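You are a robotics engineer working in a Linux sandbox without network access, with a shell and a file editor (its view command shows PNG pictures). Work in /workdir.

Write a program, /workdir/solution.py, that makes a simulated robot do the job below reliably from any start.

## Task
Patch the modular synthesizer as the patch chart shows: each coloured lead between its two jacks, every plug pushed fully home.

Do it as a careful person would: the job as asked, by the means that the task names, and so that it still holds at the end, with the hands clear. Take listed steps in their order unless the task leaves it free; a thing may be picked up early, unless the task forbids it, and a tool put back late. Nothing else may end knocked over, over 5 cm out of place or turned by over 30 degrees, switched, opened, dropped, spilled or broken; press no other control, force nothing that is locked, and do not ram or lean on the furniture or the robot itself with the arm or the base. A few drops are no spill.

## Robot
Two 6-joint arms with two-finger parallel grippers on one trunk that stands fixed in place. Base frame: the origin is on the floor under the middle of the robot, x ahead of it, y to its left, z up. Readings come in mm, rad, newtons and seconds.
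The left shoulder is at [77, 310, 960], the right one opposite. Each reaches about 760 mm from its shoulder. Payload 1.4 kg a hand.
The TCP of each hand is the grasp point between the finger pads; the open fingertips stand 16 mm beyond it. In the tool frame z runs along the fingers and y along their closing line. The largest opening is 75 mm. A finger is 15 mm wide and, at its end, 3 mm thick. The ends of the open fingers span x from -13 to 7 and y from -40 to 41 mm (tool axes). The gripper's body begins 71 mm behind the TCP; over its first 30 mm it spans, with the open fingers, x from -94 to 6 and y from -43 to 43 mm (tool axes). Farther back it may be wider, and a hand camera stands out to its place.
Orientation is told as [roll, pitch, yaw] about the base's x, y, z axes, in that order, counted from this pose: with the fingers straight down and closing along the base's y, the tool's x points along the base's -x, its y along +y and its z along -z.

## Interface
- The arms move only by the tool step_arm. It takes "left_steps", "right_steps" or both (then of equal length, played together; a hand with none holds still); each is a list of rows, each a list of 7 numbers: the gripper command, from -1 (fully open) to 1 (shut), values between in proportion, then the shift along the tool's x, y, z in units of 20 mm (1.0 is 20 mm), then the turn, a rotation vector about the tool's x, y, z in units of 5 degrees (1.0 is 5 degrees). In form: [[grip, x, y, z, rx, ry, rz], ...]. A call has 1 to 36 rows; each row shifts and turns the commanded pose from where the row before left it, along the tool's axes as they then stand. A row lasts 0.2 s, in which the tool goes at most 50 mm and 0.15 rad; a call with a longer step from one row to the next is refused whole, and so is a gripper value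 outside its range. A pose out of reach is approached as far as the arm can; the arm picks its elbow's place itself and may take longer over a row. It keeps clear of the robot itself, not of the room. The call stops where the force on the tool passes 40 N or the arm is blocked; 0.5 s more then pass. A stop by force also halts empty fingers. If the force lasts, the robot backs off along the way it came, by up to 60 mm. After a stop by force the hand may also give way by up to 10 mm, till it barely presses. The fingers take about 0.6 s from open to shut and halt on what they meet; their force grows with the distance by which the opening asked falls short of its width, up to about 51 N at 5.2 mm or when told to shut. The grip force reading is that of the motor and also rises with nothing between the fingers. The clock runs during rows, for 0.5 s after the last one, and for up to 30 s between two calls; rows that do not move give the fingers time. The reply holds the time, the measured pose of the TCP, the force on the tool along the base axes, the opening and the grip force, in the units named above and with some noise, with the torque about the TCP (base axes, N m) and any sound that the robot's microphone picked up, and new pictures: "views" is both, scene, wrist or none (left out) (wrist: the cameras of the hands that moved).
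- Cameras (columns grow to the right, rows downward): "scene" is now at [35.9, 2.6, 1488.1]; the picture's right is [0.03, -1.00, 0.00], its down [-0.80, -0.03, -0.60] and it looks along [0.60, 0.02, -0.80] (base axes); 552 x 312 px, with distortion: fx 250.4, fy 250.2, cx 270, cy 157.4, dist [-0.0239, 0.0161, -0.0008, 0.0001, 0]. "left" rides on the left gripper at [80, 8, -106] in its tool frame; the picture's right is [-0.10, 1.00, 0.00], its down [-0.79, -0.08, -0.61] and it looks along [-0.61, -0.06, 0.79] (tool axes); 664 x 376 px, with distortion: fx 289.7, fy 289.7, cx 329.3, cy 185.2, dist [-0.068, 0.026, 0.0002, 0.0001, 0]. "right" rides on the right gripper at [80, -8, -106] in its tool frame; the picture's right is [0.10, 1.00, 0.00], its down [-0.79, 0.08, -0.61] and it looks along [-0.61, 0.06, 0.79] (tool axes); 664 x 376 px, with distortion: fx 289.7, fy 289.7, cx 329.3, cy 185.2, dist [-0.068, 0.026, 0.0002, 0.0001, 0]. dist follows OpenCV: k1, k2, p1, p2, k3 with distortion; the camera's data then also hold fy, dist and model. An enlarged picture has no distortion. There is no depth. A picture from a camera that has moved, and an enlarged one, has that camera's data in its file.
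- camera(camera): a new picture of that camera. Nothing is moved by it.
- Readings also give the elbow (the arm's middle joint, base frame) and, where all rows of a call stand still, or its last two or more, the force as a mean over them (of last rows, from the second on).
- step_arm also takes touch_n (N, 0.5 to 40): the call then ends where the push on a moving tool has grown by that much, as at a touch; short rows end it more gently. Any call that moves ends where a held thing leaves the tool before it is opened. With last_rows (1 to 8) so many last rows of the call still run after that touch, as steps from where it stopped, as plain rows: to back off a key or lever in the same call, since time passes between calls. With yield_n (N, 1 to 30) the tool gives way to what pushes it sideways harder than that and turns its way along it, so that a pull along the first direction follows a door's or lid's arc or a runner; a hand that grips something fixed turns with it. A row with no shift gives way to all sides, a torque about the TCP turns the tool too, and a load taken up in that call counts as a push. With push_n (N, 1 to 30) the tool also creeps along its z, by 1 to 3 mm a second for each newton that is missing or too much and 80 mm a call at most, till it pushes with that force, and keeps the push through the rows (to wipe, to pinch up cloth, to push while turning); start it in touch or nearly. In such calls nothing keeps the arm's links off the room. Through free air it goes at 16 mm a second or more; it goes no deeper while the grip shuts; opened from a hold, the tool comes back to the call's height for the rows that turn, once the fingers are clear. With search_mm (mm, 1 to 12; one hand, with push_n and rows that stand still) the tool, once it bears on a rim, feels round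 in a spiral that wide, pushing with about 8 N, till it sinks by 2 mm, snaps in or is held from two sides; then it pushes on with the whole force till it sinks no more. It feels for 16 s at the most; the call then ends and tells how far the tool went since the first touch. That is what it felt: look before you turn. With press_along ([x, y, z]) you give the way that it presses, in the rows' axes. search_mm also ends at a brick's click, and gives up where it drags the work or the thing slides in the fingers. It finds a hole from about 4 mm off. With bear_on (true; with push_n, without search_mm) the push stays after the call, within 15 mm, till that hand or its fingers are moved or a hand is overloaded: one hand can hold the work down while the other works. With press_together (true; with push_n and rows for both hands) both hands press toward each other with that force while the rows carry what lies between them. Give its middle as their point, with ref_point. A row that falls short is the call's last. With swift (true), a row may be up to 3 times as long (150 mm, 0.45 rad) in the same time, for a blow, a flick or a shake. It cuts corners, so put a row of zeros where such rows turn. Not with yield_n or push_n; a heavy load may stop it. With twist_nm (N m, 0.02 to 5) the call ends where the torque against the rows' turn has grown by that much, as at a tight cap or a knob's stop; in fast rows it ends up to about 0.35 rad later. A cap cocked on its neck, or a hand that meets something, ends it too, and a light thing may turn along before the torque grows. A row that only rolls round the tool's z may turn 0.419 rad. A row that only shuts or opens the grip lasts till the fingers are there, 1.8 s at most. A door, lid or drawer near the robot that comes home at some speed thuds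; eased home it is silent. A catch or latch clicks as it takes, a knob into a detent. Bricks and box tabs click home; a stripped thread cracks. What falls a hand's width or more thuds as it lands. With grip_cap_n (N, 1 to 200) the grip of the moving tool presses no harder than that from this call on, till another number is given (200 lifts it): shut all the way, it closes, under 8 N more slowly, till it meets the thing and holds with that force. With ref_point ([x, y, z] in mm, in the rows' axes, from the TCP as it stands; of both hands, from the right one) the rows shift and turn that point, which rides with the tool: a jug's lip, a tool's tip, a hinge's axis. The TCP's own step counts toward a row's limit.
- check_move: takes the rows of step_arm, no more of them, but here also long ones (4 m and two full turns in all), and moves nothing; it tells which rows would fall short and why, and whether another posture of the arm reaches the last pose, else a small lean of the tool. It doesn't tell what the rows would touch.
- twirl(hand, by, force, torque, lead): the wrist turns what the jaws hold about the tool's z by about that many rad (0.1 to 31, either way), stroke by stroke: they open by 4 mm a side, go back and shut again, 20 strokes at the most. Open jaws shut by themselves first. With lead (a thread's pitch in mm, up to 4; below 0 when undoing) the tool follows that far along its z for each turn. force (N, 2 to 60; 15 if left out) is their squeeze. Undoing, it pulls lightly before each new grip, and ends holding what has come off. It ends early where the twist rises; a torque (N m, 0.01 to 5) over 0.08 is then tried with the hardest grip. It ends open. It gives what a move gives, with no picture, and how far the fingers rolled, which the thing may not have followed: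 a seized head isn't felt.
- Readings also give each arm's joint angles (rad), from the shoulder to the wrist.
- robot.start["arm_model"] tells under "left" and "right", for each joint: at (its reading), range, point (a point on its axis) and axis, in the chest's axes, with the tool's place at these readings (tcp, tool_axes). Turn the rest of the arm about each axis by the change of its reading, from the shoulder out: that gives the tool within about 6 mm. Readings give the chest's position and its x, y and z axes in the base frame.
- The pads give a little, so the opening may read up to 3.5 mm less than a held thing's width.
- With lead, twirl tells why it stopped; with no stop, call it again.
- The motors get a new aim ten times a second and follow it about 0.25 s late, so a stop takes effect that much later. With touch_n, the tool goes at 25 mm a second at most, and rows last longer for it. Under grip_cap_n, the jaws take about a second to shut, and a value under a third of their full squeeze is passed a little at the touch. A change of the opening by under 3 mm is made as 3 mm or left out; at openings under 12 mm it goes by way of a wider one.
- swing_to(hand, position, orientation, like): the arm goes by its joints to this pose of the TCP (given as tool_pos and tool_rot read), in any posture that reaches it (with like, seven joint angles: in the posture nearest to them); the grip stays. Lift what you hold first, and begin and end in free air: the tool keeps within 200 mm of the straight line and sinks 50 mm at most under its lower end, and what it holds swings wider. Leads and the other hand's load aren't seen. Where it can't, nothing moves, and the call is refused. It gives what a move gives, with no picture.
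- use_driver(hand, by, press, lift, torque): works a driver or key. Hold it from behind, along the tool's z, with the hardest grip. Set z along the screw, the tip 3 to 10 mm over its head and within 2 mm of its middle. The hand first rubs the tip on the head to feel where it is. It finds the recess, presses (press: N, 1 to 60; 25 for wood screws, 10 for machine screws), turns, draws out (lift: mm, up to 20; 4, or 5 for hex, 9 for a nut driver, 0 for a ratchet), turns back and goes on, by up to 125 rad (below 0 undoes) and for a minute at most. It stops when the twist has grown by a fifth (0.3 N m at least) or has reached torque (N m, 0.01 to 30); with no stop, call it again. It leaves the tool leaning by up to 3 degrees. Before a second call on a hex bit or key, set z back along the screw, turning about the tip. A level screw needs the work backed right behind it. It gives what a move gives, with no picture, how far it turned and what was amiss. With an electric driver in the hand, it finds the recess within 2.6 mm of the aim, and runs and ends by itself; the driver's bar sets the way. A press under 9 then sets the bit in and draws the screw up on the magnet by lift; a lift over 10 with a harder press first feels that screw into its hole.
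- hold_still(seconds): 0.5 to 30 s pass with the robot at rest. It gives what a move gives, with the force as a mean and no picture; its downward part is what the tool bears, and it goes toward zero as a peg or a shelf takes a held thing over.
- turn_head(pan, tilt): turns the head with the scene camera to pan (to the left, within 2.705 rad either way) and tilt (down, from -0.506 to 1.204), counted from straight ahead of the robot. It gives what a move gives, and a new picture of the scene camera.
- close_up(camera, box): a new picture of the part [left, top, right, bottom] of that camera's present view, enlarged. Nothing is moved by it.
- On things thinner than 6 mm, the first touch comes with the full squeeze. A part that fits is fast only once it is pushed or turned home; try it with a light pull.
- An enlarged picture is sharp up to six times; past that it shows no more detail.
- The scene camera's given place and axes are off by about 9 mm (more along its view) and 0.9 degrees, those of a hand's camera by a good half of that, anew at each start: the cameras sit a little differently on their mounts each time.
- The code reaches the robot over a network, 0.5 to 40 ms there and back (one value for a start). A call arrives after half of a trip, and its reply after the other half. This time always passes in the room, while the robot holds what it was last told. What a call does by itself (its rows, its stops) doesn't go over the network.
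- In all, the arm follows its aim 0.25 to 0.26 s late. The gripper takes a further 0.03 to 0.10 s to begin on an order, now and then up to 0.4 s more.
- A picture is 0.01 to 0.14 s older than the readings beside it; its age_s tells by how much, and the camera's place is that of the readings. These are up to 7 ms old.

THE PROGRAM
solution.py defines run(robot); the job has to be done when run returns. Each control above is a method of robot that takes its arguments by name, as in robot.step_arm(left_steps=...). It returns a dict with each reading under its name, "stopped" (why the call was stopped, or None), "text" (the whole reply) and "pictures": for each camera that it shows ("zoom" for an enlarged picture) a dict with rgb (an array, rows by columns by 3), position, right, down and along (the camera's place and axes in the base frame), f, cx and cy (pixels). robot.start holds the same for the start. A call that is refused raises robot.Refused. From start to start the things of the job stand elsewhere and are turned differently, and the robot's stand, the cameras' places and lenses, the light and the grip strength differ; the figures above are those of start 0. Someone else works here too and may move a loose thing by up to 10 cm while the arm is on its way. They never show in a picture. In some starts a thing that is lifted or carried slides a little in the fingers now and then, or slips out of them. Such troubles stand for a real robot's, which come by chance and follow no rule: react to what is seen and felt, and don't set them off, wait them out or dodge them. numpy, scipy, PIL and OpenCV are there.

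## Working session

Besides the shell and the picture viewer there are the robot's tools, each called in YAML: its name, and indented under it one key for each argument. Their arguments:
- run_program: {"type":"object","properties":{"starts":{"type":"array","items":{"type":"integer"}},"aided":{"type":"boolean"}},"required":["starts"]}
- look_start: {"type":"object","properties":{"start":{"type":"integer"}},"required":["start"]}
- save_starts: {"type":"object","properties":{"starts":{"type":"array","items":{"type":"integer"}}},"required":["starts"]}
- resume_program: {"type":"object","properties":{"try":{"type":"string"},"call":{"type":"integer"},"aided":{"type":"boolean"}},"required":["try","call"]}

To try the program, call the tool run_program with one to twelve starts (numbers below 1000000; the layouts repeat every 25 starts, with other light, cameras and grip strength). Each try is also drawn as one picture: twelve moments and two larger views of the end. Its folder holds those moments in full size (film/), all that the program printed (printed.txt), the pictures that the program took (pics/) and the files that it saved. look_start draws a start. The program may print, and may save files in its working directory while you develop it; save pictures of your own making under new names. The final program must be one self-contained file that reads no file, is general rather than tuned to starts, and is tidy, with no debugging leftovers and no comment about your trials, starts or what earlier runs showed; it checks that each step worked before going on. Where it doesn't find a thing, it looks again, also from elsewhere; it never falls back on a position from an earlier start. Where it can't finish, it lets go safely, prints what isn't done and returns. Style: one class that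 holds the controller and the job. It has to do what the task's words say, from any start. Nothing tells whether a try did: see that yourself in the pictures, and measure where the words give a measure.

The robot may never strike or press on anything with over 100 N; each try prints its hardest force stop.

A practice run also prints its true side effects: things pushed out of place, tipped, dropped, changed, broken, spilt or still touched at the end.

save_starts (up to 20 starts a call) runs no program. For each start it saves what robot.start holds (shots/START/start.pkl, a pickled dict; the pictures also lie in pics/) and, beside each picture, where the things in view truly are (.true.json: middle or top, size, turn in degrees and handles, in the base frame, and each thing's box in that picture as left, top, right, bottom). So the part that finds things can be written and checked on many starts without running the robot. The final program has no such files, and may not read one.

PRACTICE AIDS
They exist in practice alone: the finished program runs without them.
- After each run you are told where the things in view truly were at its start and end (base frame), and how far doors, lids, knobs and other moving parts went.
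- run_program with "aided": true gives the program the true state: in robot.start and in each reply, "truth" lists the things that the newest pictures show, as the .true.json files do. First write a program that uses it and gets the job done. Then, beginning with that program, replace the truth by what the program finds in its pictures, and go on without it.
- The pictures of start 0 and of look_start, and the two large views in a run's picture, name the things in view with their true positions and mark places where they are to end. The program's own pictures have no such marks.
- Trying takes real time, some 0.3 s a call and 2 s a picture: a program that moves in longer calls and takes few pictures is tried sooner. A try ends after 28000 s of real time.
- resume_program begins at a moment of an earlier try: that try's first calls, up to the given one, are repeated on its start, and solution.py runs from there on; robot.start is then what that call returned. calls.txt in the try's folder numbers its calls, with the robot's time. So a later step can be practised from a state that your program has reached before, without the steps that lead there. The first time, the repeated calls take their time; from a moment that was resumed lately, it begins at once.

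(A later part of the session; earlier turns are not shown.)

View /tmp/m.png

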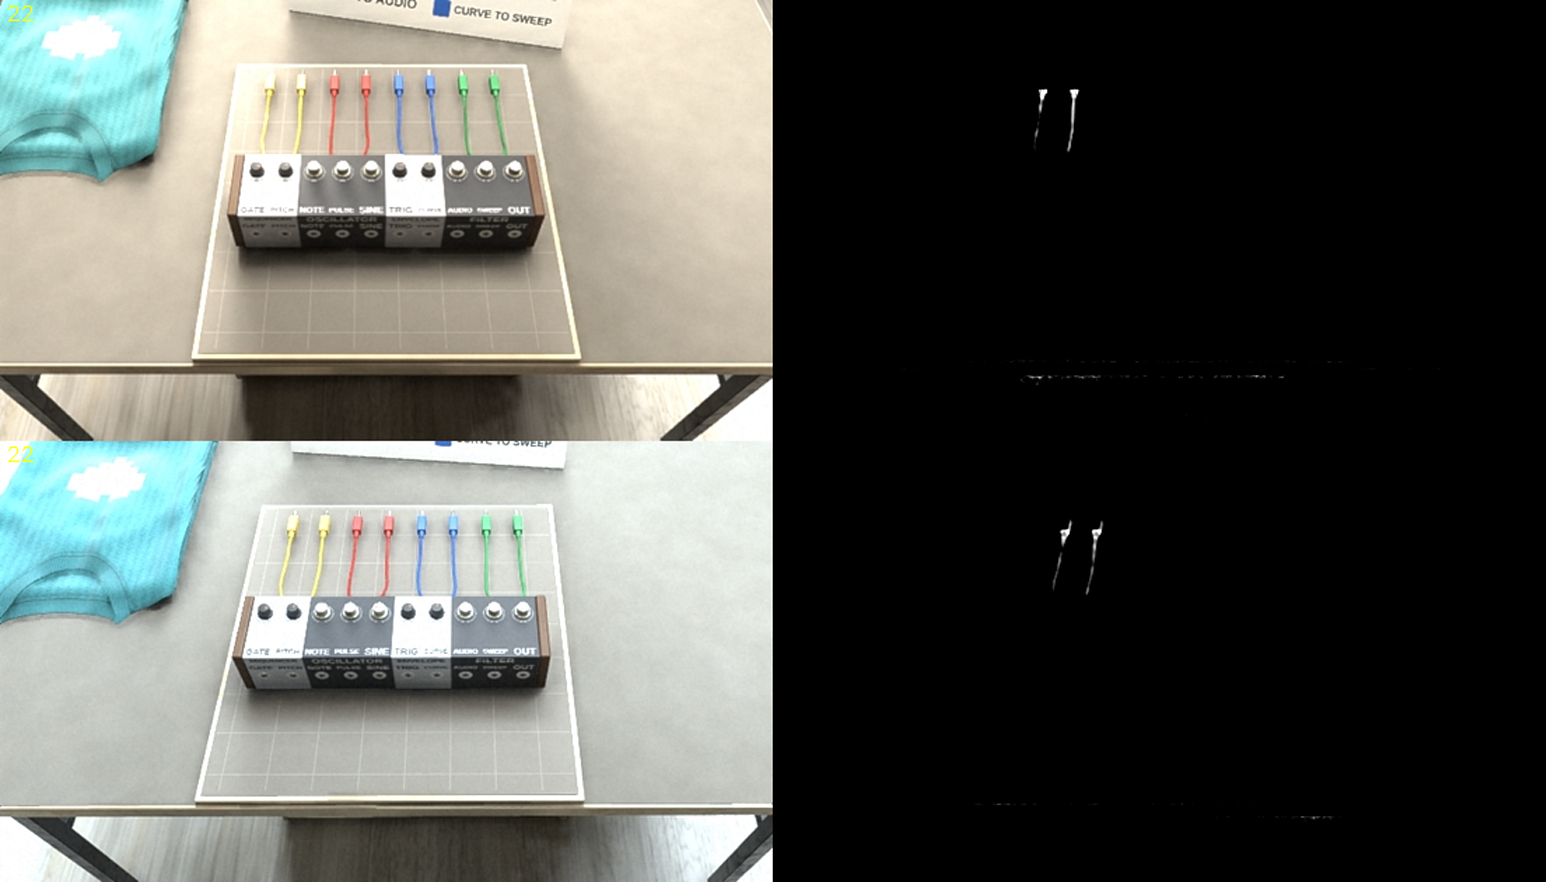

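```bash
cd /workdir && wc -l part1.py part2.py && cat part1.py
```

```text
  503 part1.py
  865 part2.py
 1368 total
import itertools
from collections import namedtuple

import cv2
import numpy as np
from numpy.linalg import norm
from scipy.optimize import least_squares
from scipy.spatial.transform import Rotation

SIDE = {'left': 1, 'right': -1}
OTHER = {'left': 'right', 'right': 'left'}
UP = np.array([0.0, 0.0, 1.0])
FINGERS_DOWN = np.diag([-1.0, 1.0, -1.0])
TIP = np.array([1.5, 0.0, 16.0])
HEEL = np.array([7.0, 0.0, 16.0])
HAND_CAMERA = np.array([88.0, 0.0, -117.0])
MAX_STRETCH, STAND_FRONT, MAX_LAG, HOVER = 510.0, 190.0, 200.0, 40.0
JOINT_STIFFNESS = np.array([72.0, 75, 76, 9.7, 9.5, 10])
JOINT_PLAY = np.array([4.0, 8, 5, 6, 3, 2]) / 1000

PITCH, JACK_Z, CASE_H, CASE_D = 33.0, 30.0, 68.0, 84.0
LIGHT = np.array([1, 1, 0, 0, 0, 1, 1, 0, 0, 0], bool)
JACK_Y = (4.5 - np.arange(10)) * PITCH
BOARD_Z, TABLE_Z = -4.0, -13.0
HUES = {'red': (355, 17, 0.14), 'yellow': (56, 18, 0.22), 'green': (138, 32, 0.07), 'blue': (222, 20, 0.14)}
PLUG_W, PLUG_L, PIN_L, CONE_L, CABLE_L = 12.0, 28.0, 14.0, 9.0, 260.0
PLUG_MIDDLE = np.array([-PLUG_L / 2, 0, 0])


def turn(vector):
    return cv2.Rodrigues(np.array(vector, float))[0]


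def turn_of(R):
    return Rotation.from_matrix(R).as_rotvec()


def pose(R=np.eye(3), p=(0, 0, 0)):
    T = np.eye(4)
    T[:3, :3], T[:3, 3] = R, p
    return T


def inv(T):
    return pose(T[:3, :3].T, -T[:3, :3].T @ T[:3, 3])


def apply(T, points):
    return np.asarray(points, float) @ T[:3, :3].T + T[:3, 3]


def nudge(T, x):
    return T @ pose(turn(x[:3]), x[3:6])


def shifted(T, by):
    return pose(T[:3, :3], T[:3, 3] + by)


def attitude(heading, tilt, roll=0.0):
    """Tool axes: fingers leaning from the vertical toward a heading, then rolled (degrees)."""
    heading, tilt, roll = np.radians([heading, tilt, roll])
    return turn([0, 0, heading]) @ turn([0, -tilt, 0]) @ FINGERS_DOWN @ turn([0, 0, roll])


def heading_of(T):
    return np.degrees(np.arctan2(T[1, 0], T[0, 0]))


def level(T):
    return pose(turn([0, 0, np.radians(heading_of(T))]), T[:3, 3])


def hand_points(width):
    """Points on the gripper's outside, in its own axes; the first eight are on the fingertips' ends and sides."""
    points = [(x, side * (width / 2 + out), 16 - back)
              for back, front, out in ((0, -4, 0), (0, -4, 3), (20, -18, 10), (30, -25, 13), (45, -37, 18), (70, -72, 26))
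              for x in (front, 7) for side in (1, -1)]
    points += itertools.product((-94, -60, -27, 6), (-43, 0, 43), (-62, -90))
    points += [(-44 + 33 * np.cos(a), 33 * np.sin(a), z) for a in np.arange(8) * np.pi / 4 for z in (-120, -200)]
    points += [HAND_CAMERA + (x, y, z) for x, z in ((19, 0), (-19, 0), (0, 19), (0, -19), (-50, 0)) for y in (-22, 22)]
    return np.array(points, float)


def finger_hulls(width):
    points = np.r_[hand_points(width)[:24], [(x, side * width / 2, -54) for x in (-72, 7) for side in (1, -1)]]
    return points[::2], points[1::2]


def box_distance(points, low, high):
    beyond = np.maximum(np.subtract(low, points), points - high)
    return norm(np.maximum(beyond, 0), axis=-1) + np.minimum(beyond.max(-1), 0)


def link_frames(q, side):
    steps = [((0, 0, 0), (0, 0, -side), q[0]), ((20, 0, 0), (0, 1, 0), q[1]),
             ((0, 0, 264), (0, 1, 0), q[2] - np.pi / 2), ((245, 0, 60), (0, 1, 0), q[3]),
             ((74, 0, 0), (0, 0, side), q[4] - np.pi / 2), ((0, 0, 0), (-side, 0, 0), q[5])]
    T, frames, axes = np.eye(4), [], []
    for offset, axis, angle in steps:
        T = T @ pose(turn(np.multiply(axis, angle)), offset)
        frames.append(T)
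        axes.append(T[:3, :3] @ axis)
    return frames, axes


def forward(q, side):
    return link_frames(q, side)[0][5] @ pose([[0, 0, 1], [0, 1, 0], [-1, 0, 0]], (166.3, 0, -44.4))


def gravity_torques(q, side):
    frames, axes = link_frames(q, side)
    masses = [(1, 1.5, (0, 0, 132)), (2, 1.0, (122, 0, 30)), (3, 0.8, (60, 0, 20)), (5, 0.9, (76, 0, 0))]
    torque = np.zeros(6)
    for link, mass, centre in masses:
        centre = apply(frames[link], centre)
        for j in range(link + 1):
            arm = centre - frames[j][:3, 3]
            torque[j] += mass * 9.81e-3 * (axes[j][1] * arm[0] - axes[j][0] * arm[1])
    return torque


def inverse(T, side):
    """Joint angles and shoulder-to-wrist distance for one or many tool poses in the arm's frame."""
    R = T[..., :3, :3]
    w = T[..., :3, 3] + R @ np.array([-44.4, 0, -166.3])
    a = np.arctan2(w[..., 1], w[..., 0])
    c, s, z = np.cos(a), np.sin(a), R[..., 2]
    pitch = np.arctan2(-z[..., 2], z[..., 0] * c + z[..., 1] * s)
    r = np.hypot(w[..., 0], w[..., 1]) - 20 - 74 * np.cos(pitch)
    h = w[..., 2] + 74 * np.sin(pitch)
    stretch, upper, fore = np.hypot(r, h), 264, np.hypot(245, 60)
    bend = np.arccos(np.clip((np.minimum(stretch, 514) ** 2 - upper ** 2 - fore ** 2) / (2 * upper * fore), -1, 1))
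    q1 = np.arctan2(r, h) - np.arctan2(fore * np.sin(bend), upper + fore * np.cos(bend))
    q2 = bend + np.arctan2(60, 245)
    q4 = np.pi / 2 + side * np.arcsin(np.clip(z[..., 1] * c - z[..., 0] * s, -1, 1))
    x0 = -np.stack([c * np.sin(pitch), s * np.sin(pitch), np.cos(pitch)], -1)
    q5 = -side * np.arctan2((np.cross(x0, R[..., 0]) * z).sum(-1), (x0 * R[..., 0]).sum(-1))
    return np.stack([-side * a, q1, q2, pitch + np.pi / 2 - q1 - q2, q4, q5], -1), stretch


def camera_pose(picture):
    axes = np.array([picture['right'], picture['down'], picture['along']]).T
    return pose(Rotation.from_matrix(axes).as_matrix(), picture['position'])


def project(picture, P):
    """Pixels of points given in the camera's frame."""
    P = np.asarray(P, float)
    z = np.maximum(P[..., 2], 1e-3)
    x, y = P[..., 0] / z, P[..., 1] / z
    if 'dist' in picture:
        k1, k2, p1, p2, k3 = picture['dist']
        r2 = np.minimum(x * x + y * y, 4.0)
        g = 1 + r2 * (k1 + r2 * (k2 + r2 * k3))
        x, y = x * g + 2 * p1 * x * y + p2 * (r2 + 2 * x * x), y * g + p1 * (r2 + 2 * y * y) + 2 * p2 * x * y
    return np.stack([x * picture['f'] + picture['cx'], y * picture.get('fy', picture['f']) + picture['cy']], -1)


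def sample(image, uv, fill=np.nan):
    uv = np.clip(uv, -1e4, 1e4).astype(np.float32)
    out = cv2.remap(image, uv.reshape(-1, uv.shape[-2], 2), None, cv2.INTER_LINEAR,
                    borderMode=cv2.BORDER_CONSTANT, borderValue=(fill,) * 4)
    return out.reshape(uv.shape[:-1] + image.shape[2:])


def brightness(picture):
    if 'grey' not in picture:
        picture['grey'] = cv2.GaussianBlur(np.log(picture['rgb'].astype(np.float32).mean(2) + 20), (0, 0), 0.8)
    return picture['grey']


def synth_edges():
    """Rows of point, tangent, way to the brighter side, and whether that side is known."""
    rows = []
    for i in np.flatnonzero(LIGHT[:-1] != LIGHT[1:]):
        y, bright = JACK_Y[i] - PITCH / 2, 1 if LIGHT[i] else -1
        rows += [(0, y, z, 0, 0, 1, 0, bright, 0, 1) for z in np.arange(4, 66, 3)]
        rows += [(x, y, CASE_H, 1, 0, 0, 0, bright, 0, 1) for x in np.arange(4, 82, 4)]
    for y, light in zip(JACK_Y, LIGHT):
        for a in np.linspace(0, 2 * np.pi, 8 if light else 16, endpoint=False):
            c, s = np.cos(a), np.sin(a)
            if light:
                rows.append((-0.6, y + 2.2 * c, JACK_Z + 2.2 * s, 0, -s, c, 0, c, s, 1))
            else:
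                rows.append((0, y + 7.75 * c, JACK_Z + 7.75 * s, 0, -s, c, 0, -c, -s, 1))
        for d in (-11, 0, 11):
            rows.append((0, y + d, CASE_H, 0, 1, 0, 0, 0, 1, 0))
            if light:
                rows.append((CASE_D, y + d, CASE_H, 0, 1, 0, -1, 0, 0, 0))
    return np.array(rows, float)


SYNTH_EDGES = synth_edges()


def find_edges(picture, image, T, edges, reach, least):
    """Look across each model edge for the nearest strong step in the image."""
    uv, ahead, aside = (project(picture, apply(T, edges[:, :3] + 0.2 * d)) for d in (0, edges[:, 3:6], edges[:, 6:9]))
    normal = (ahead - uv)[:, ::-1] * [1, -1]
    normal /= norm(normal, axis=1)[:, None] + 1e-9
    normal *= np.where((normal * (aside - uv)).sum(1) < 0, -1, 1)[:, None]
    k = np.arange(-np.ceil(reach) - 1, np.ceil(reach) + 1.1, 0.5)
    line = uv[:, None] + k[:, None] * normal[:, None]
    profile = sum(sample(image, line + d * normal[:, None, ::-1] * [1, -1]) for d in (-1, 0, 1)) / 3
    slope, k = np.nan_to_num(profile[:, 4:] - profile[:, :-4]), k[3:-3]
    slope = np.where(edges[:, 9:] > 0, slope, np.abs(slope))
    before, here, after = slope[:, :-2], slope[:, 1:-1], slope[:, 2:]
    peaks = np.where((here >= before) & (here > after), here, 0)
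    best = np.arange(len(edges)), (peaks * np.exp(-0.5 * (k / reach) ** 2)).argmax(1)
    offset = k[best[1]] + 0.25 * (before - after)[best] / np.minimum((before - 2 * here + after)[best], -1e-6)
    return peaks[best] > least, normal, uv + offset[:, None] * normal


def track_synth(picture, T, reaches=(5, 3, 2, 1.2, 1)):
    """Refine the synth's pose in the camera; also gives how many edge points agree, and their share."""
    leads = (np.max([tinted(picture, colour) for colour in HUES], 0) > 0.9).astype(np.float32)
    hidden = cv2.dilate(cv2.erode(leads, np.ones((3, 3))), np.ones((7, 7))) + picture.get('fingers', 0)
    start, eye, edges = T, inv(T)[:3, 3], SYNTH_EDGES
    if eye[2] < CASE_H + 12:
        edges = edges[edges[:, 0] < 1]
    if eye[0] > -15:
        edges = edges[edges[:, 2] >= CASE_H]
    for reach in reaches:
        shown = sample(hidden, project(picture, apply(T, edges[:, :3])), 1) < 0.1
        if shown.sum() < 30:
            return T, 0, 0.0
        scale = picture['f'] / np.median(apply(T, edges[shown, :3])[:, 2])
        seen, normal, found = find_edges(picture, brightness(picture), T, edges, max(reach * scale, 2), 0.05)
        seen &= shown

        def misfit(x):
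            return ((project(picture, apply(nudge(T, x), edges[seen, :3])) - found[seen]) * normal[seen]).sum(1)

        def cost(x):
            D = inv(start) @ nudge(T, x)
            return np.r_[misfit(x) / max(0.3, 0.25 * reach * scale), turn_of(D[:3, :3]) / 0.03, D[:3, 3] / 10]

        x = least_squares(cost, np.zeros(6), loss='cauchy', x_scale=[0.005] * 3 + [1] * 3, ftol=1e-5).x
        agree = int((np.abs(misfit(x)) < max(0.7, 0.3 * scale)).sum())
        T = nudge(T, x)
    return T, agree, agree / shown.sum()


def detail(image, size):
    return image - 0.7 * cv2.GaussianBlur(image, (0, 0), size)


def search_panel(picture, T, span=70):
    """Slide the front panel's pattern over the picture to get the synth's rough pose in the camera."""
    def grid(margin):
        y, z = np.meshgrid(164 + margin - np.arange(0, 330 + 2 * margin, 2),
                           CASE_H - 1 + margin - np.arange(0, CASE_H + 2 * margin, 2))
        return np.stack([0 * y, y, z], -1)

    _, y, z = np.moveaxis(grid(0), -1, 0)
    module = ((165 - y) // PITCH).astype(int)
    radius = np.hypot(y - JACK_Y[module], z - JACK_Z)
    pattern = np.select([radius < 2.4, radius < 7.75, LIGHT[module], z > 43], [0, 1, 0.85, 0.25], 0)
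    pattern = detail(cv2.GaussianBlur(pattern.astype(np.float32), (0, 0), 0.75), 6)
    image = cv2.GaussianBlur(brightness(picture), (0, 0), picture['f'] / max(T[2, 3], 100))
    points, best = grid(span), (-1, T)
    for roll in np.linspace(-0.15, 0.15, 7):
        for yaw in (-0.1, 0, 0.1):
            for depth in (-36, -24, -12, 0, 12, 24, 36):
                U = nudge(T, [roll, 0, yaw, depth, 0, 0])
                flat = sample(image, project(picture, apply(U, points)), float(image.mean()))
                _, score, _, (a, b) = cv2.minMaxLoc(cv2.matchTemplate(detail(flat, 6), pattern, cv2.TM_CCOEFF_NORMED))
                if score > best[0]:
                    best = score, nudge(U, [0, 0, 0, 0, span - 2 * a, span - 2 * b])
    return best[1]


def search_top(picture, camera, heights):
    """Places in the room, best first, where the picture shows the pattern of the synth's top."""
    y, x = np.meshgrid(163.5 - np.arange(0, 330, 3), CASE_D - 1.5 - np.arange(0, CASE_D, 3))
    module = ((165 - y) // PITCH).astype(int)
    knob = np.hypot(y - JACK_Y[module], x - 65) < 8
    pattern = cv2.GaussianBlur(np.where(knob, 1 - LIGHT[module], LIGHT[module]).astype(np.float32), (0, 0), 1)
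    y, x = np.meshgrid(598.5 - np.arange(0, 1200, 3), 758.5 - np.arange(0, 510, 3))
    image, found = brightness(picture), []
    for height in heights:
        for yaw in np.radians(np.arange(-30, 31, 3)):
            U = pose(turn([0, 0, yaw]), (0, 0, height))
            points = apply(inv(camera) @ U, np.stack([x, y, 0 * x + CASE_H], -1))
            flat = sample(image, project(picture, points), float(image.mean()))
            _, score, _, (a, b) = cv2.minMaxLoc(cv2.matchTemplate(flat, pattern, cv2.TM_CCOEFF_NORMED))
            found.append((score, U @ pose(p=(760 - 3 * b - CASE_D, 600 - 3 * a - 165, 0))))
    return [T for _, T in sorted(found, key=lambda item: -item[0])]


def find_fingertip(picture, expected):
    """Pixel of the dark, pointed fingertip near a point given in the camera's frame."""
    image, mm = brightness(picture), picture['f'] / expected[2]
    u, v = project(picture, expected)
    half = int(9 * mm)
    a, b = np.meshgrid(*[np.arange(-half, half + 1) / mm] * 2)
    inside = (b > 0) & (np.abs(a) < 1.2 + 0.15 * b)
    outside = (b < 0) | (np.abs(a) > 2.5 + 0.7 * b)
    near = np.hypot(a, b) < 9
    kernel = (outside & near) / (outside & near).sum() - (inside & near) / (inside & near).sum()
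    score = cv2.filter2D(image, -1, kernel.astype(np.float32), borderType=cv2.BORDER_REPLICATE)
    columns, rows = np.meshgrid(np.arange(image.shape[1]), np.arange(image.shape[0]))
    _, contrast, _, (u, v) = cv2.minMaxLoc(np.where(np.hypot(columns - u, rows - v) < 20 * mm, score, 0))
    window = np.hypot(columns - u, rows - v) < 5 * mm
    dark = window & (image < np.mean(np.percentile(image[window], [8, 70])))
    if contrast < 0.15 or not dark.any():
        return None
    top = np.percentile(rows[dark], 1)
    return np.array([columns[dark & (rows < top + 0.8 * mm)].mean(), top])


def tinted(picture, colour):
    """How surely each pixel has a lead's colour, after balancing on the picture's grey parts."""
    if 'hsv' not in picture:
        rgb = cv2.GaussianBlur(picture['rgb'].astype(np.float32), (0, 0), 0.6)
        lit = rgb[::3, ::3].reshape(-1, 3)
        lit = np.r_[lit[(lit.max(1) > 50) & (lit.max(1) < 240)], np.ones((1, 3), np.float32)]
        tint = lit / lit.mean(1, keepdims=True)
        white = np.median(tint, 0)
        for _ in range(2):
            spread = np.abs(tint - white).max(1)
            white = np.median(tint[spread <= np.median(spread)], 0)
        unclipped = np.clip((255 - rgb.max(2, keepdims=True)) / 25, 0, 1)
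        picture['hsv'] = cv2.split(cv2.cvtColor(rgb / (1 + (white - 1) * unclipped), cv2.COLOR_RGB2HSV))
    if colour not in picture:
        hue, saturation, value = picture['hsv']
        middle, width, palest = HUES[colour]
        vivid = np.clip((saturation * value / (value + 15) - palest) / 0.15, 0, 1)
        picture[colour] = vivid * np.clip((width - np.abs((hue - middle + 180) % 360 - 180)) / 6 + 0.5, 0, 1)
    return picture[colour]


def read_chart(picture):
    """The two jacks of each colour, from the chart's row of dots; None where that row isn't made out."""
    dots, ring = [], np.array([(np.cos(a), np.sin(a)) for a in np.arange(24) * np.pi / 12])
    for colour in HUES:
        image, found = tinted(picture, colour), []
        depth = cv2.GaussianBlur(cv2.distanceTransform((image > 0.5).astype(np.uint8), cv2.DIST_L2, 5), (0, 0), 1.2)
        while len(found) < 7 and depth.max() > 1.8:
            _, radius, _, middle = cv2.minMaxLoc(depth)
            cv2.circle(depth, middle, int(2 * radius) + 2, 0, -1)
            if sample(image, middle + (1.4 * radius + 2) * ring, 1).mean() < 0.25:
                found.append((*middle, colour))
        dots += found
    dots.sort()
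    uv, grey = np.array([dot[:2] for dot in dots], float), brightness(picture)
    best, chart = 0.8, None
    for first, last in itertools.combinations(range(len(dots)), 2):
        along = uv[last] - uv[first]
        length = norm(along)
        if length < 80:
            continue
        along /= length
        row = [i for i in range(first, last + 1) if abs((uv[i] - uv[first]) @ [-along[1], along[0]]) < length / 70]
        if sorted(dots[i][2] for i in row) != sorted(2 * list(HUES)):
            continue
        gaps = np.diff(uv[row] @ along)
        steps = gaps / np.median(gaps)
        if np.abs(steps - steps.round()).max() > 0.25 or steps.min() < 0.5:
            continue
        slots = np.r_[0, np.cumsum(steps.round())].astype(int)
        for shift in range(len(LIGHT) - slots[-1]):
            curve = np.polyfit(slots + shift, uv[row], 2)
            beside = np.arange(len(LIGHT))[:, None] + [-0.36, 0.36]
            shade = sample(grey, np.stack([np.polyval(c, beside) for c in curve.T], -1), 0).mean(1)
            match = np.corrcoef(shade, LIGHT)[0, 1]
            if match > best:
                best, chart = match, {c: [int(s + shift) for i, s in zip(row, slots) if dots[i][2] == c] for c in HUES}
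    return chart


def plug_surface():
    """Points on a plug's rounded body: the origin is the pin's foot, and x runs along the pin."""
    radius = 1.6
    a, b = np.meshgrid(*[np.linspace(0, np.pi / 2, 4)] * 2)
    corner = radius * np.stack([np.cos(a) * np.cos(b), np.sin(a) * np.cos(b), np.sin(b)], -1).reshape(-1, 3)
    corner += np.array([PLUG_L, PLUG_W, PLUG_W]) / 2 - radius
    return np.concatenate([corner * signs for signs in itertools.product((1, -1), repeat=3)]) + PLUG_MIDDLE


PLUG_SURFACE = plug_surface()
PLUG_TAIL = np.array([(x, r * np.cos(a), r * np.sin(a)) for x, r in ((-PLUG_L, 4.5), (-PLUG_L - CONE_L - 4, 2.0))
                      for a in np.arange(12) * np.pi / 6])


def flatten(picture, image, camera, middle, half):
    """The image as it falls on the level plane through a point, at 1 mm a pixel; rows run along y."""
    x, y = np.meshgrid(*[np.arange(-size, size + 1.0) for size in half])
    return sample(image, project(picture, apply(inv(camera), np.stack([x, y, 0 * x], -1) + middle)), 0)


def plug_pattern(eye, heading):
    """Weights that add up to one over a plug's outline on the plane of its axis, and to minus one round it."""
    mask = np.zeros((101, 101), np.uint8)
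    for part in (PLUG_TAIL, PLUG_SURFACE):
        points = (part - PLUG_MIDDLE) @ turn([0, 0, heading]).T
        points = (eye + (points - eye) * eye[2] / (eye[2] - points[:, 2:]))[:, :2]
        cv2.fillConvexPoly(mask, cv2.convexHull(np.int32((points + 50) * 8)), 1, shift=3)
    x, y = np.meshgrid(*[np.arange(-50, 51)] * 2)
    along, across = x * np.cos(heading) + y * np.sin(heading), y * np.cos(heading) - x * np.sin(heading)
    away = cv2.distanceTransform(1 - mask, cv2.DIST_L2, 3)
    inside = mask > 0
    around = ((away > 0.5) & (away < 4) & (along > -PLUG_L / 2 - CONE_L)) * 1.0
    around += (away > 2) & (away < 10) & (along > 0) & (np.abs(across) < 8)
    return (inside / inside.sum() - around / around.sum()).astype(np.float32)


def find_plugs(picture, image, camera, middle, half, headings=np.radians(np.arange(-180, 180, 6))):
    """Scores and poses of the plugs that lie with their axis in the level plane through a point, best first."""
    flat = flatten(picture, image, camera, middle, np.add(half, 50))
    thick = cv2.morphologyEx(cv2.morphologyEx(flat, cv2.MORPH_CLOSE, np.ones((3, 3))), cv2.MORPH_OPEN,
                             cv2.getStructuringElement(cv2.MORPH_ELLIPSE, (11, 11)))
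    flat = 0.6 * thick + 0.4 * flat
    scores = np.array([cv2.matchTemplate(flat, plug_pattern(camera[:3, 3] - middle, heading), cv2.TM_CCORR)
                       for heading in headings])
    best, found = scores.max(0), []
    while best.max() > 0.3 and len(found) < 3:
        _, score, _, (a, b) = cv2.minMaxLoc(best)
        R = turn([0, 0, headings[scores[:, b, a].argmax()]])
        found.append((score, pose(R, middle + np.array([a - half[0], b - half[1], 0]) + R[:, 0] * PLUG_L / 2)))
        x, y = np.meshgrid(np.arange(best.shape[1]) - a, np.arange(best.shape[0]) - b)
        best[(np.abs(x * R[0, 0] + y * R[1, 0] + 8) < 36) & (np.abs(x * R[0, 1] + y * R[1, 1]) < 11)] = 0
    return found


def trace_cable(picture, image, camera, plug, height):
    """Points, 5 mm apart, along the cable that leaves a plug, as far as it shows on the plane at that height."""
    eye, point = camera[:3, 3], apply(plug, [-PLUG_L - CONE_L, 0, 0])
    point = eye + (point - eye) * (eye[2] - height) / (eye[2] - point[2])
    heading, path, doubt = np.arctan2(-plug[1, 0], -plug[0, 0]), [], 0
    bends = np.radians(np.arange(-36, 37, 4))
    while len(path) < 52 and doubt < 3:
        ways = np.stack([np.cos(heading + bends), np.sin(heading + bends), 0 * bends], -1)[:, None]
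        ahead, aside = point + ways * np.arange(3, 13)[:, None], ways[..., [1, 0, 2]] * [-1, 1, 0]
        shade = {d: sample(image, project(picture, apply(inv(camera), ahead + d * aside)), 0).mean(1)
                 for d in (-4, -1, 0, 1, 4)}
        line = (shade[-1] + shade[0] + shade[1]) / 3
        i = (line - 0.25 * (shade[-4] + shade[4]) - 0.25 * bends ** 2).argmax()
        doubt = doubt + 1 if line[i] < 0.25 else 0
        heading, point = heading + bends[i], point + 5 * ways[i, 0]
        path.append(point)
    return np.array(path[:len(path) - doubt]).reshape(-1, 3)


def with_glare(picture, image, size):
    """Count white glare as colour where colour borders on it from two sides."""
    glare = np.clip((picture['rgb'].min(2).astype(np.float32) - 190) / 25, 0, 1)
    return np.maximum(image, glare * cv2.morphologyEx(np.clip(2 * image, 0, 1), cv2.MORPH_CLOSE, np.ones((size, size))))


def fit_plug(picture, colour, start, spread, reaches=(3, 2, 1, 0.6, 0.6)):
    """Fit a plug's outline near a pose in the camera; gives its pose and the share of the outline that agrees."""
    T, scale = start, picture['f'] / start[2, 3]
    image = with_glare(picture, tinted(picture, colour), int(16 * scale))
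    hidden = picture.get('fingers', 0 * image)
    rgb = cv2.GaussianBlur(picture['rgb'].astype(np.float32), (0, 0), 0.7)
    for reach in reaches:
        corners = project(picture, apply(T, PLUG_SURFACE))
        hull = cv2.convexHull(corners.astype(np.float32), returnPoints=False).ravel()
        hull = np.r_[hull, hull[0]]
        way = np.r_[0, np.cumsum(norm(np.diff(corners[hull], axis=0), axis=1))]
        points = np.stack([np.interp(np.linspace(0, way[-1], 90), way, c) for c in PLUG_SURFACE[hull].T], -1)
        uv = project(picture, apply(T, points))
        normal = np.gradient(uv, axis=0)[:, ::-1] * [1, -1]
        normal *= np.sign((normal * (uv - uv.mean(0))).sum()) / norm(normal, axis=1)[:, None]
        span = max(reach * scale, 2.5)
        k = np.arange(-np.ceil(span) - 4, np.ceil(span) + 4.1, 0.5)
        line = uv[:, None] + k[:, None] * normal[:, None]
        shade, share = sample(rgb, line, 0), sample(image, line, 0)
        step = norm(shade[:, 8:-4] - shade[:, 4:-8], axis=2)
        leaves = np.clip(share[:, :-12] - share[:, 12:], 0, 1)
        before, here, after, k = step[:, :-2], step[:, 1:-1], step[:, 2:], k[7:-7]
        peaks = np.where((here >= before) & (here > after), np.sqrt(here) * leaves[:, 1:-1], 0)
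        best = np.arange(len(uv)), (peaks * np.exp(-0.5 * (k / span) ** 2)).argmax(1)
        offset = k[best[1]] + 0.25 * (before - after)[best] / np.minimum((before - 2 * here + after)[best], -1e-6)
        shown, found = sample(hidden, uv, 1) < 0.5, uv + offset[:, None] * normal
        seen = shown & (peaks[best] > 1.5) & (sample(image, found + 3 * scale * normal, 0) < 0.6)

        def misfit(x):
            return ((project(picture, apply(nudge(T, x), points[seen])) - found[seen]) * normal[seen]).sum(1) / scale

        def cost(x):
            D = pose(p=-PLUG_MIDDLE) @ inv(start) @ nudge(T, x) @ pose(p=PLUG_MIDDLE)
            bounded = 2 * np.arcsinh(misfit(x) / (0.25 * reach)) / (1 + np.abs(misfit(x)) / reach) ** 0.5
            return np.r_[bounded / 4, np.r_[turn_of(D[:3, :3]), D[:3, 3]] / spread]

        x = least_squares(cost, np.zeros(6), x_scale=[0.03] * 3 + [1] * 3, ftol=1e-5).x
        agree = (np.abs(misfit(x)) < max(0.3, 0.7 / scale)).sum() / max(shown.sum(), 50)
        T = nudge(T, x)
    return T, agree


def match_plug(picture, colour, start, spread, changes):
    """The best of the fits that begin from several guesses: turns about the plug's middle, and shifts."""
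    middle, best = pose(p=PLUG_MIDDLE), (start, 0)
    for change in changes:
        fit = fit_plug(picture, colour, nudge(start @ middle, change) @ inv(middle), spread)
        if fit[1] > best[1] + 0.05:
            best = fit
        if best[1] > 0.7:
            break
    return best
```

```bash
cd /workdir && cat an.py mk.py dev.py e1.py; cat /tmp/y2.py; cat /tmp/l.py
```

```text
import pickle,glob,sys,time
exec(open('/workdir/core.py').read())
from mont import mont
np.set_printoptions(suppress=True,linewidth=200,precision=2)
def load(d):
    if not d.startswith('runs'): d=(sorted(glob.glob(f'/workdir/runs/*{d}')) or sorted(glob.glob(f'/workdir/runs/*{d}*')))[-1]
    return pickle.load(open(d+'/log.pkl','rb'))
def pic(e):
    p=dict(list(e['pictures'].values())[0]);p['rgb']=cv2.imdecode(p['png'],1);return p
def ctl(L,e):
    p=Patcher.__new__(Patcher);p.__dict__.update(pickle.loads(e['vars']));p.state=e['state'];p.views=dict(L['start'].get('pictures',{}));return p
def bgr(p,label=None):
    im=p['rgb'][...,::-1].copy()
    if label: cv2.putText(im,str(label),(4,14),0,.5,(0,255,255),1)
    return im
def dots(im,uv,col=(0,255,0),r=1):
    for u in np.reshape(uv,(-1,2)):
        if np.abs(u).max()<1e4: cv2.circle(im,(int(round(u[0])),int(round(u[1]))),r,col,-1)
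    return im
def sheet(L,ns=None,cols=3,scale=1,flip=True):
    ims=[]
    for e in L['log']:
        if 'pictures' in e and (ns is None or e['n'] in ns):
            p=pic(e)
            if flip and e['kw'].get('camera') in('left','right'): p['rgb']=p['rgb'][::-1,::-1]
            ims.append(bgr(p,f"{e['n']} {e['tag']}"))
    mont(ims,'/tmp/m.png',cols,scale)
import sys,pickle,glob
# python3 mk.py exp.py [run call]   (exp.py may be -)
core=open('part1.py').read()+open('part2.py').read();open('core.py','w').write(core)
src=core+open('dev.py').read()+(open(sys.argv[1]).read() if sys.argv[1]!='-' else '')
if len(sys.argv)>2:
    d=sorted(glob.glob(f'runs/*{sys.argv[2]}'))[-1];L=pickle.load(open(d+'/log.pkl','rb'));n=int(sys.argv[3])
    nxt=[e for e in L['log'] if e['n']==n+1]
    src+='\nRESUME=%r\nN0=%d\n'%((nxt[0] if nxt else L)['vars'],n)
else: src+='\nRESUME=None\nN0=0\n'
open('solution.py','w').write(src)

import pickle, time, traceback
SKIP=('robot','state','views','overview')
def dump(p): return pickle.dumps({k:v for k,v in p.__dict__.items() if k not in SKIP and not callable(v)})
class Stop(Exception): pass
class Logged:
    def __init__(s,robot): s._r=robot;s.start=robot.start;s.Refused=robot.Refused;s.log=[];s.p=None;s.tag='';s.truth=None
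    def __getattr__(s,name):
        def f(**kw):
            v=dump(s.p)
            r=getattr(s._r,name)(**kw)
            st=r if 'left_tool_pos' in r else s.p.state
            e=dict(n=N0+len(s.log)+1,name=name,kw=kw,tag=s.tag,text=r['text'],stopped=r['stopped'],truth=r.get('truth'),state={k:v for k,v in st.items() if k not in('pictures','truth','arm_model')},vars=v)
            if r.get('pictures'):
                e['pictures']={c:{**{k:v for k,v in p.items() if k not in('rgb',)},'png':cv2.imencode('.png',p['rgb'])[1]} for c,p in r['pictures'].items()}
            if r.get('truth'): s.truth=r['truth'];true_synth(s.p)
            s.log.append(e)
            if name=='step_arm':
                for l in r['text'].split('\n'):
                    if not l.startswith(('left_','right_','chest','head','time','truth','left joints','right joints','stops so far')) and l.strip(): print('    >',e['n'],l[:200])
                if r['stopped']: print('    STOPPED',e['n'],r['stopped'])
            return r
        return f
def now(p): return f"[{N0+len(p.robot.log)} t{p.state['time']:.0f}]"
def things(p):
    t=p.robot.truth
    return [] if not t else t['things'] if isinstance(t,dict) else t
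TS=[None]
def true_synth(p):
    for sy in things(p):
        if sy['name']=='modular synthesizer':
            R=turn([0,0,np.radians(sy['yaw']+90)]);S=pose(R,np.array(sy['centre'])+R@[-42,0,0]);S[2,3]=753;TS[0]=S
    return TS[0]
def true_near(p,c):
    S=true_synth(p)
    if S is None: return ''
    pl=[(apply(inv(S),a['centre']),a) for a in things(p) if a['name']=='patch plug']
    if not pl: return ''
    m,a=min(pl,key=lambda x:np.linalg.norm(x[0]-c))
    return f" TRUE {m.round(1)} hd{a['yaw']%180-90:.0f} tilt{a['tilt']} err {(c-m).round(1)}"
def fmt(p,T,S=None):
    D=inv(p.synth if S is None else S)@T;c=apply(D,[-11.5,0,0])
    return f"{c.round(1)} hd{heading_of(D):.0f} pitch{-np.degrees(np.arcsin(D[2,0])):.1f}"+true_near(p,c)
def tip(p,h):
    T=inv(p.synth)@p.true_pose(h);C=inv(p.synth)@p.aim(h)
    return f"{h[0]} tip{apply(T,TIP).round(1)} lag{(T[:3,3]-C[:3,3]).round(1)} w{p.width(h)}"
def hook(name,before=None,after=None):
    f=getattr(Patcher,name)
    def g(p,*a,**k):
        old=p.robot.tag;p.robot.tag=old if name=='move' else name
        if before: before(p,*a,**k)
        t=time.process_time();r=f(p,*a,**k);p.robot.tag=old
        if after: after(p,r,*a,**k)
        return r
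    setattr(Patcher,name,g)
LAST={}
Patcher.sight0=Patcher.sight_synth
def a_survey(p,r):
    S=true_synth(p)
    print(now(p),'SURVEY',r,'synth',(inv(p.board)@p.synth)[:2,3],round(heading_of(inv(p.board)@p.synth),1),'true',None if S is None else (S[:2,3],round(heading_of(S),1)))
    for j,g in p.gaps.items(): print('    jack',j,'gap',round(g,1),j in p.seated,true_near(p,np.array([-g-11.5,JACK_Y[j],30])))
    for c,l in p.loose.items():
        for T in l:
            if c not in LAST or min(np.linalg.norm(T-U) for U in LAST[c]+[T*9])>4: print('    ',c,fmt(p,T))
        LAST[c]=l
def b_step(p):
    if STOP(p): raise Stop()
def a_held(p,r,h,c):
    if r is None: print(now(p),'  held None',p.width(h));return
    D=pose(attitude(0,30))@pose(p=-TIP)@r
    print(now(p),'  held foot',D[:3,3].round(1),'rot',np.degrees(turn_of(D[:3,:3])).round(1));LAST['H']=r
def a_synth(p,r,h,g=None):
    if r is not None: LAST['S']=r;D=inv(p.synth)@r
    x=''
    if r is not None and LAST.get('in')=='start_plug' and 'H' in LAST: P=p.true_pose(h)@LAST['H'];x=f"pin {apply(inv(r)@P,[PIN_L,0,0]).round(1)} "+fmt(p,P,r)
    print(now(p),'  synth by',h,None if r is None else f"{D[:3,3].round(1)} {np.degrees(turn_of(D[:3,:3])).round(1)}",x)
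def a_ease(p,r,targets,*a,**k):
    print(now(p),'   ease',' | '.join(tip(p,h)+f" miss{p.miss(h,T).round(1)}" for h,T in targets.items()))
def enter(n):
    def b(p,*a):
        LAST['in']=n;a=[y for x in a for y in ([x.pose,x.width,x.lead,x.heading] if isinstance(x,Pinch) else [x])];print(now(p),n.upper(),*[x if not isinstance(x,np.ndarray) else apply(inv(p.synth)@x,TIP).round(0).tolist()+np.degrees([np.arctan2(-x[0,1],x[1,1]),np.arccos(-x[2,2])]).round(0).tolist() for x in a])
    return b
for n in ('lay_lead','take_plug','start_plug','seat','put_down'): hook(n,enter(n),lambda p,r,*a:print(now(p),' ->',r))
hook('plan_spot',None,lambda p,r,*a:print(now(p),'  spot',r))
hook('survey',None,a_survey);hook('next_step',b_step)
hook('sight_plug',None,lambda p,r,h,c,g:print(now(p),'  plug',None if r is None else fmt(p,r)+f' guess off {(r-g)[:3,3].round(1)}'))
hook('sight_cable',None,lambda p,r,*a:print(now(p),'  cable',r));hook('sight_held',None,a_held);hook('sight_synth',None,a_synth);hook('ease',None,a_ease);hook('stroke',None,lambda p,r,h,l,w,f,g:print(now(p),'   stroke',f,round(g,1),r,' | '.join(tip(p,x)+str(p.state[x+'_ft_force']) for x in (h,OTHER[h]))))
hook('tow',None,lambda p,r,h,*a:print(now(p),'   tow',r,tip(p,h)));hook('hold_synth',None,lambda p,r,h,*a:r or print(now(p),'   hold None'))
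def a_move(p,r,paths,*a,**k):
    if p.robot.tag=='fetch_lead' and a==(28,):
        p.robot.camera(camera='scene');S=true_synth(p)
        if S is not None: print(now(p),'   hanging',r,tip(p,list(paths)[0]),[apply(inv(S),a['centre']).round() for a in things(p) if a['name']=='patch plug' and apply(inv(S),a['centre'])[2]>40])
hook('fetch_lead');hook('move',None,a_move)
hook('feel_for_jack',None,lambda p,r,h,*a:print(now(p),'   feel',tip(p,h)))
hook('carry_plug',None,lambda p,r,*a:print(now(p),'   carry',r))
hook('jaws',None,lambda p,r,h,w,**k:print(now(p),'   jaws',w,tip(p,h)))
hook('find_fingertips',None,lambda p,r,h:print(now(p),'fingertips',h,r))
hook('measure_arms',None,lambda p,r:print(now(p),'ARMS',r,p.chart,p.synth[:3,3],[np.degrees(p.errors[h][:6]) for h in SIDE]))
def STOP(p): return False
def job(p):
    if RESUME is None: p.run()
    else: p.patch()
def run(robot):
    np.set_printoptions(suppress=True,linewidth=200,precision=2)
    import sys;out=sys.stdout;sys.stdout=open('dev.txt','w');r=Logged(robot)
    if RESUME is None: p=r.p=Patcher(r)
    else:
        p=Patcher.__new__(Patcher);p.__dict__.update(pickle.loads(RESUME));p.robot=r;p.state=robot.start
        r.p=p;p.views={c:r.camera(camera=c)['pictures'][c] for c in ('scene','left','right')}
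    try: job(p)
    except Stop: print('stopped early')
    except Exception: traceback.print_exc(file=__import__('sys').stdout)
    finally:
        pickle.dump(dict(start=robot.start,log=r.log,vars=dump(p)),open('log.pkl','wb'));sys.stdout.close();sys.stdout=out
        print('seated',p.seated,[l[:80] for l in open('dev.txt') if l.startswith(('Not done','Traceback','stopped early'))])
def STOP(p): return p.state["time"]>900
exec(open('/workdir/an.py').read())
for r in ('030_start14','030_start81'):
    L=load(r);es=[e for e in L['log'] if e['tag']=='survey' and 'pictures' in e and e['name']=='close_up']
    p=ctl(L,es[1]);P=p.overview=pic(es[1]);print(r,p.chart)
    for colour in HUES:
        image=tinted(P,colour);middle, half = apply(p.board, [80, 0, 0]), np.array([280, 430])
        fl=flatten(P, image, p.head, middle, half);rows, columns = np.nonzero(fl > 0.7)
        low, high = np.array([columns.min(), rows.min()]), np.array([columns.max(), rows.max()])
        print(colour,len(rows),low,high,[(round(s,2),apply(inv(p.synth),T[:3,3]).round(),round(heading_of(T))) for s,T in find_plugs(P, image, p.head, middle + [*((low + high) // 2 - half), 0],(high - low) // 2 + 3)],len(p.find_loose(colour)))
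    h,s,v=P['hsv']
    for y in (157,113):
        uv=project(P,apply(inv(p.head)@p.synth,[(x,y,8) for x in (250,258,266,272)])).round().astype(int)
        print([(P['rgb'][b,a].tolist(),round(float(h[b,a])),round(float(s[b,a]),2)) for a,b in uv])
exec(open('/workdir/an.py').read())
import json
rows=[];ims={}
for d in glob.glob('/workdir/shots/*'):
    S=pickle.load(open(d+'/start.pkl','rb'));P=S['pictures']['scene'];T=json.load(open(d+'/pics/000_scene.true.json'))
    T=T['things'] if isinstance(T,dict) else T
    sy=[t for t in T if t['name']=='modular synthesizer'][0]['centre']
    C=inv(camera_pose(P));uv=project(P,apply(C,[(sy[0]+x,sy[1]+y,750) for x in (-170,280) for y in (-215,215)]))
    lo=uv.min(0).astype(int)-3;hi=uv.max(0).astype(int)+3;im=P['rgb'][max(lo[1],0):hi[1],lo[0]:hi[0]]
    g=lambda x:np.median(sample(P['rgb'].astype(np.float32),project(P,apply(C,[[(sy[0]+x+dx,sy[1]+y,750) for y in range(-180,181,20) for dx in (-10,0,10)]])))[0],0)
    n=int(d.split('/')[-1]);rows.append((n,*g(170),*g(-130)));im=cv2.resize(im[...,::-1],(190,150),interpolation=cv2.INTER_CUBIC);cv2.putText(im,str(n),(2,146),0,.45,(0,0,255),1);ims[n]=im
R=np.array(rows);o=np.argsort(-R[:,1:4].mean(1));print(np.percentile(R[:,1:4].mean(1),[0,5,25,50,75,90,95,100]))
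cast=np.log(R[:,1]/R[:,3]);gc=np.log(R[:,2]/np.sqrt(R[:,1]*R[:,3]))
print('bright',R[o[:16],0].astype(int),R[o[:16],1:4].mean(1).round());print('dark',R[o[-8:],0].astype(int))
print('warm',R[np.argsort(-cast)[:6],0],np.sort(cast)[[-1,-6,5,0]],'cool',R[np.argsort(cast)[:6],0],'green',R[np.argsort(gc)[[0,1,-2,-1]],0],np.sort(gc)[[0,-1]])
sel=list(R[o[:16],0])+list(R[o[-8:],0])+list(R[np.argsort(-cast)[:4],0])+list(R[np.argsort(cast)[:4],0])
mont([ims[int(n)] for n in sel],'/tmp/m.png',8,1)
```

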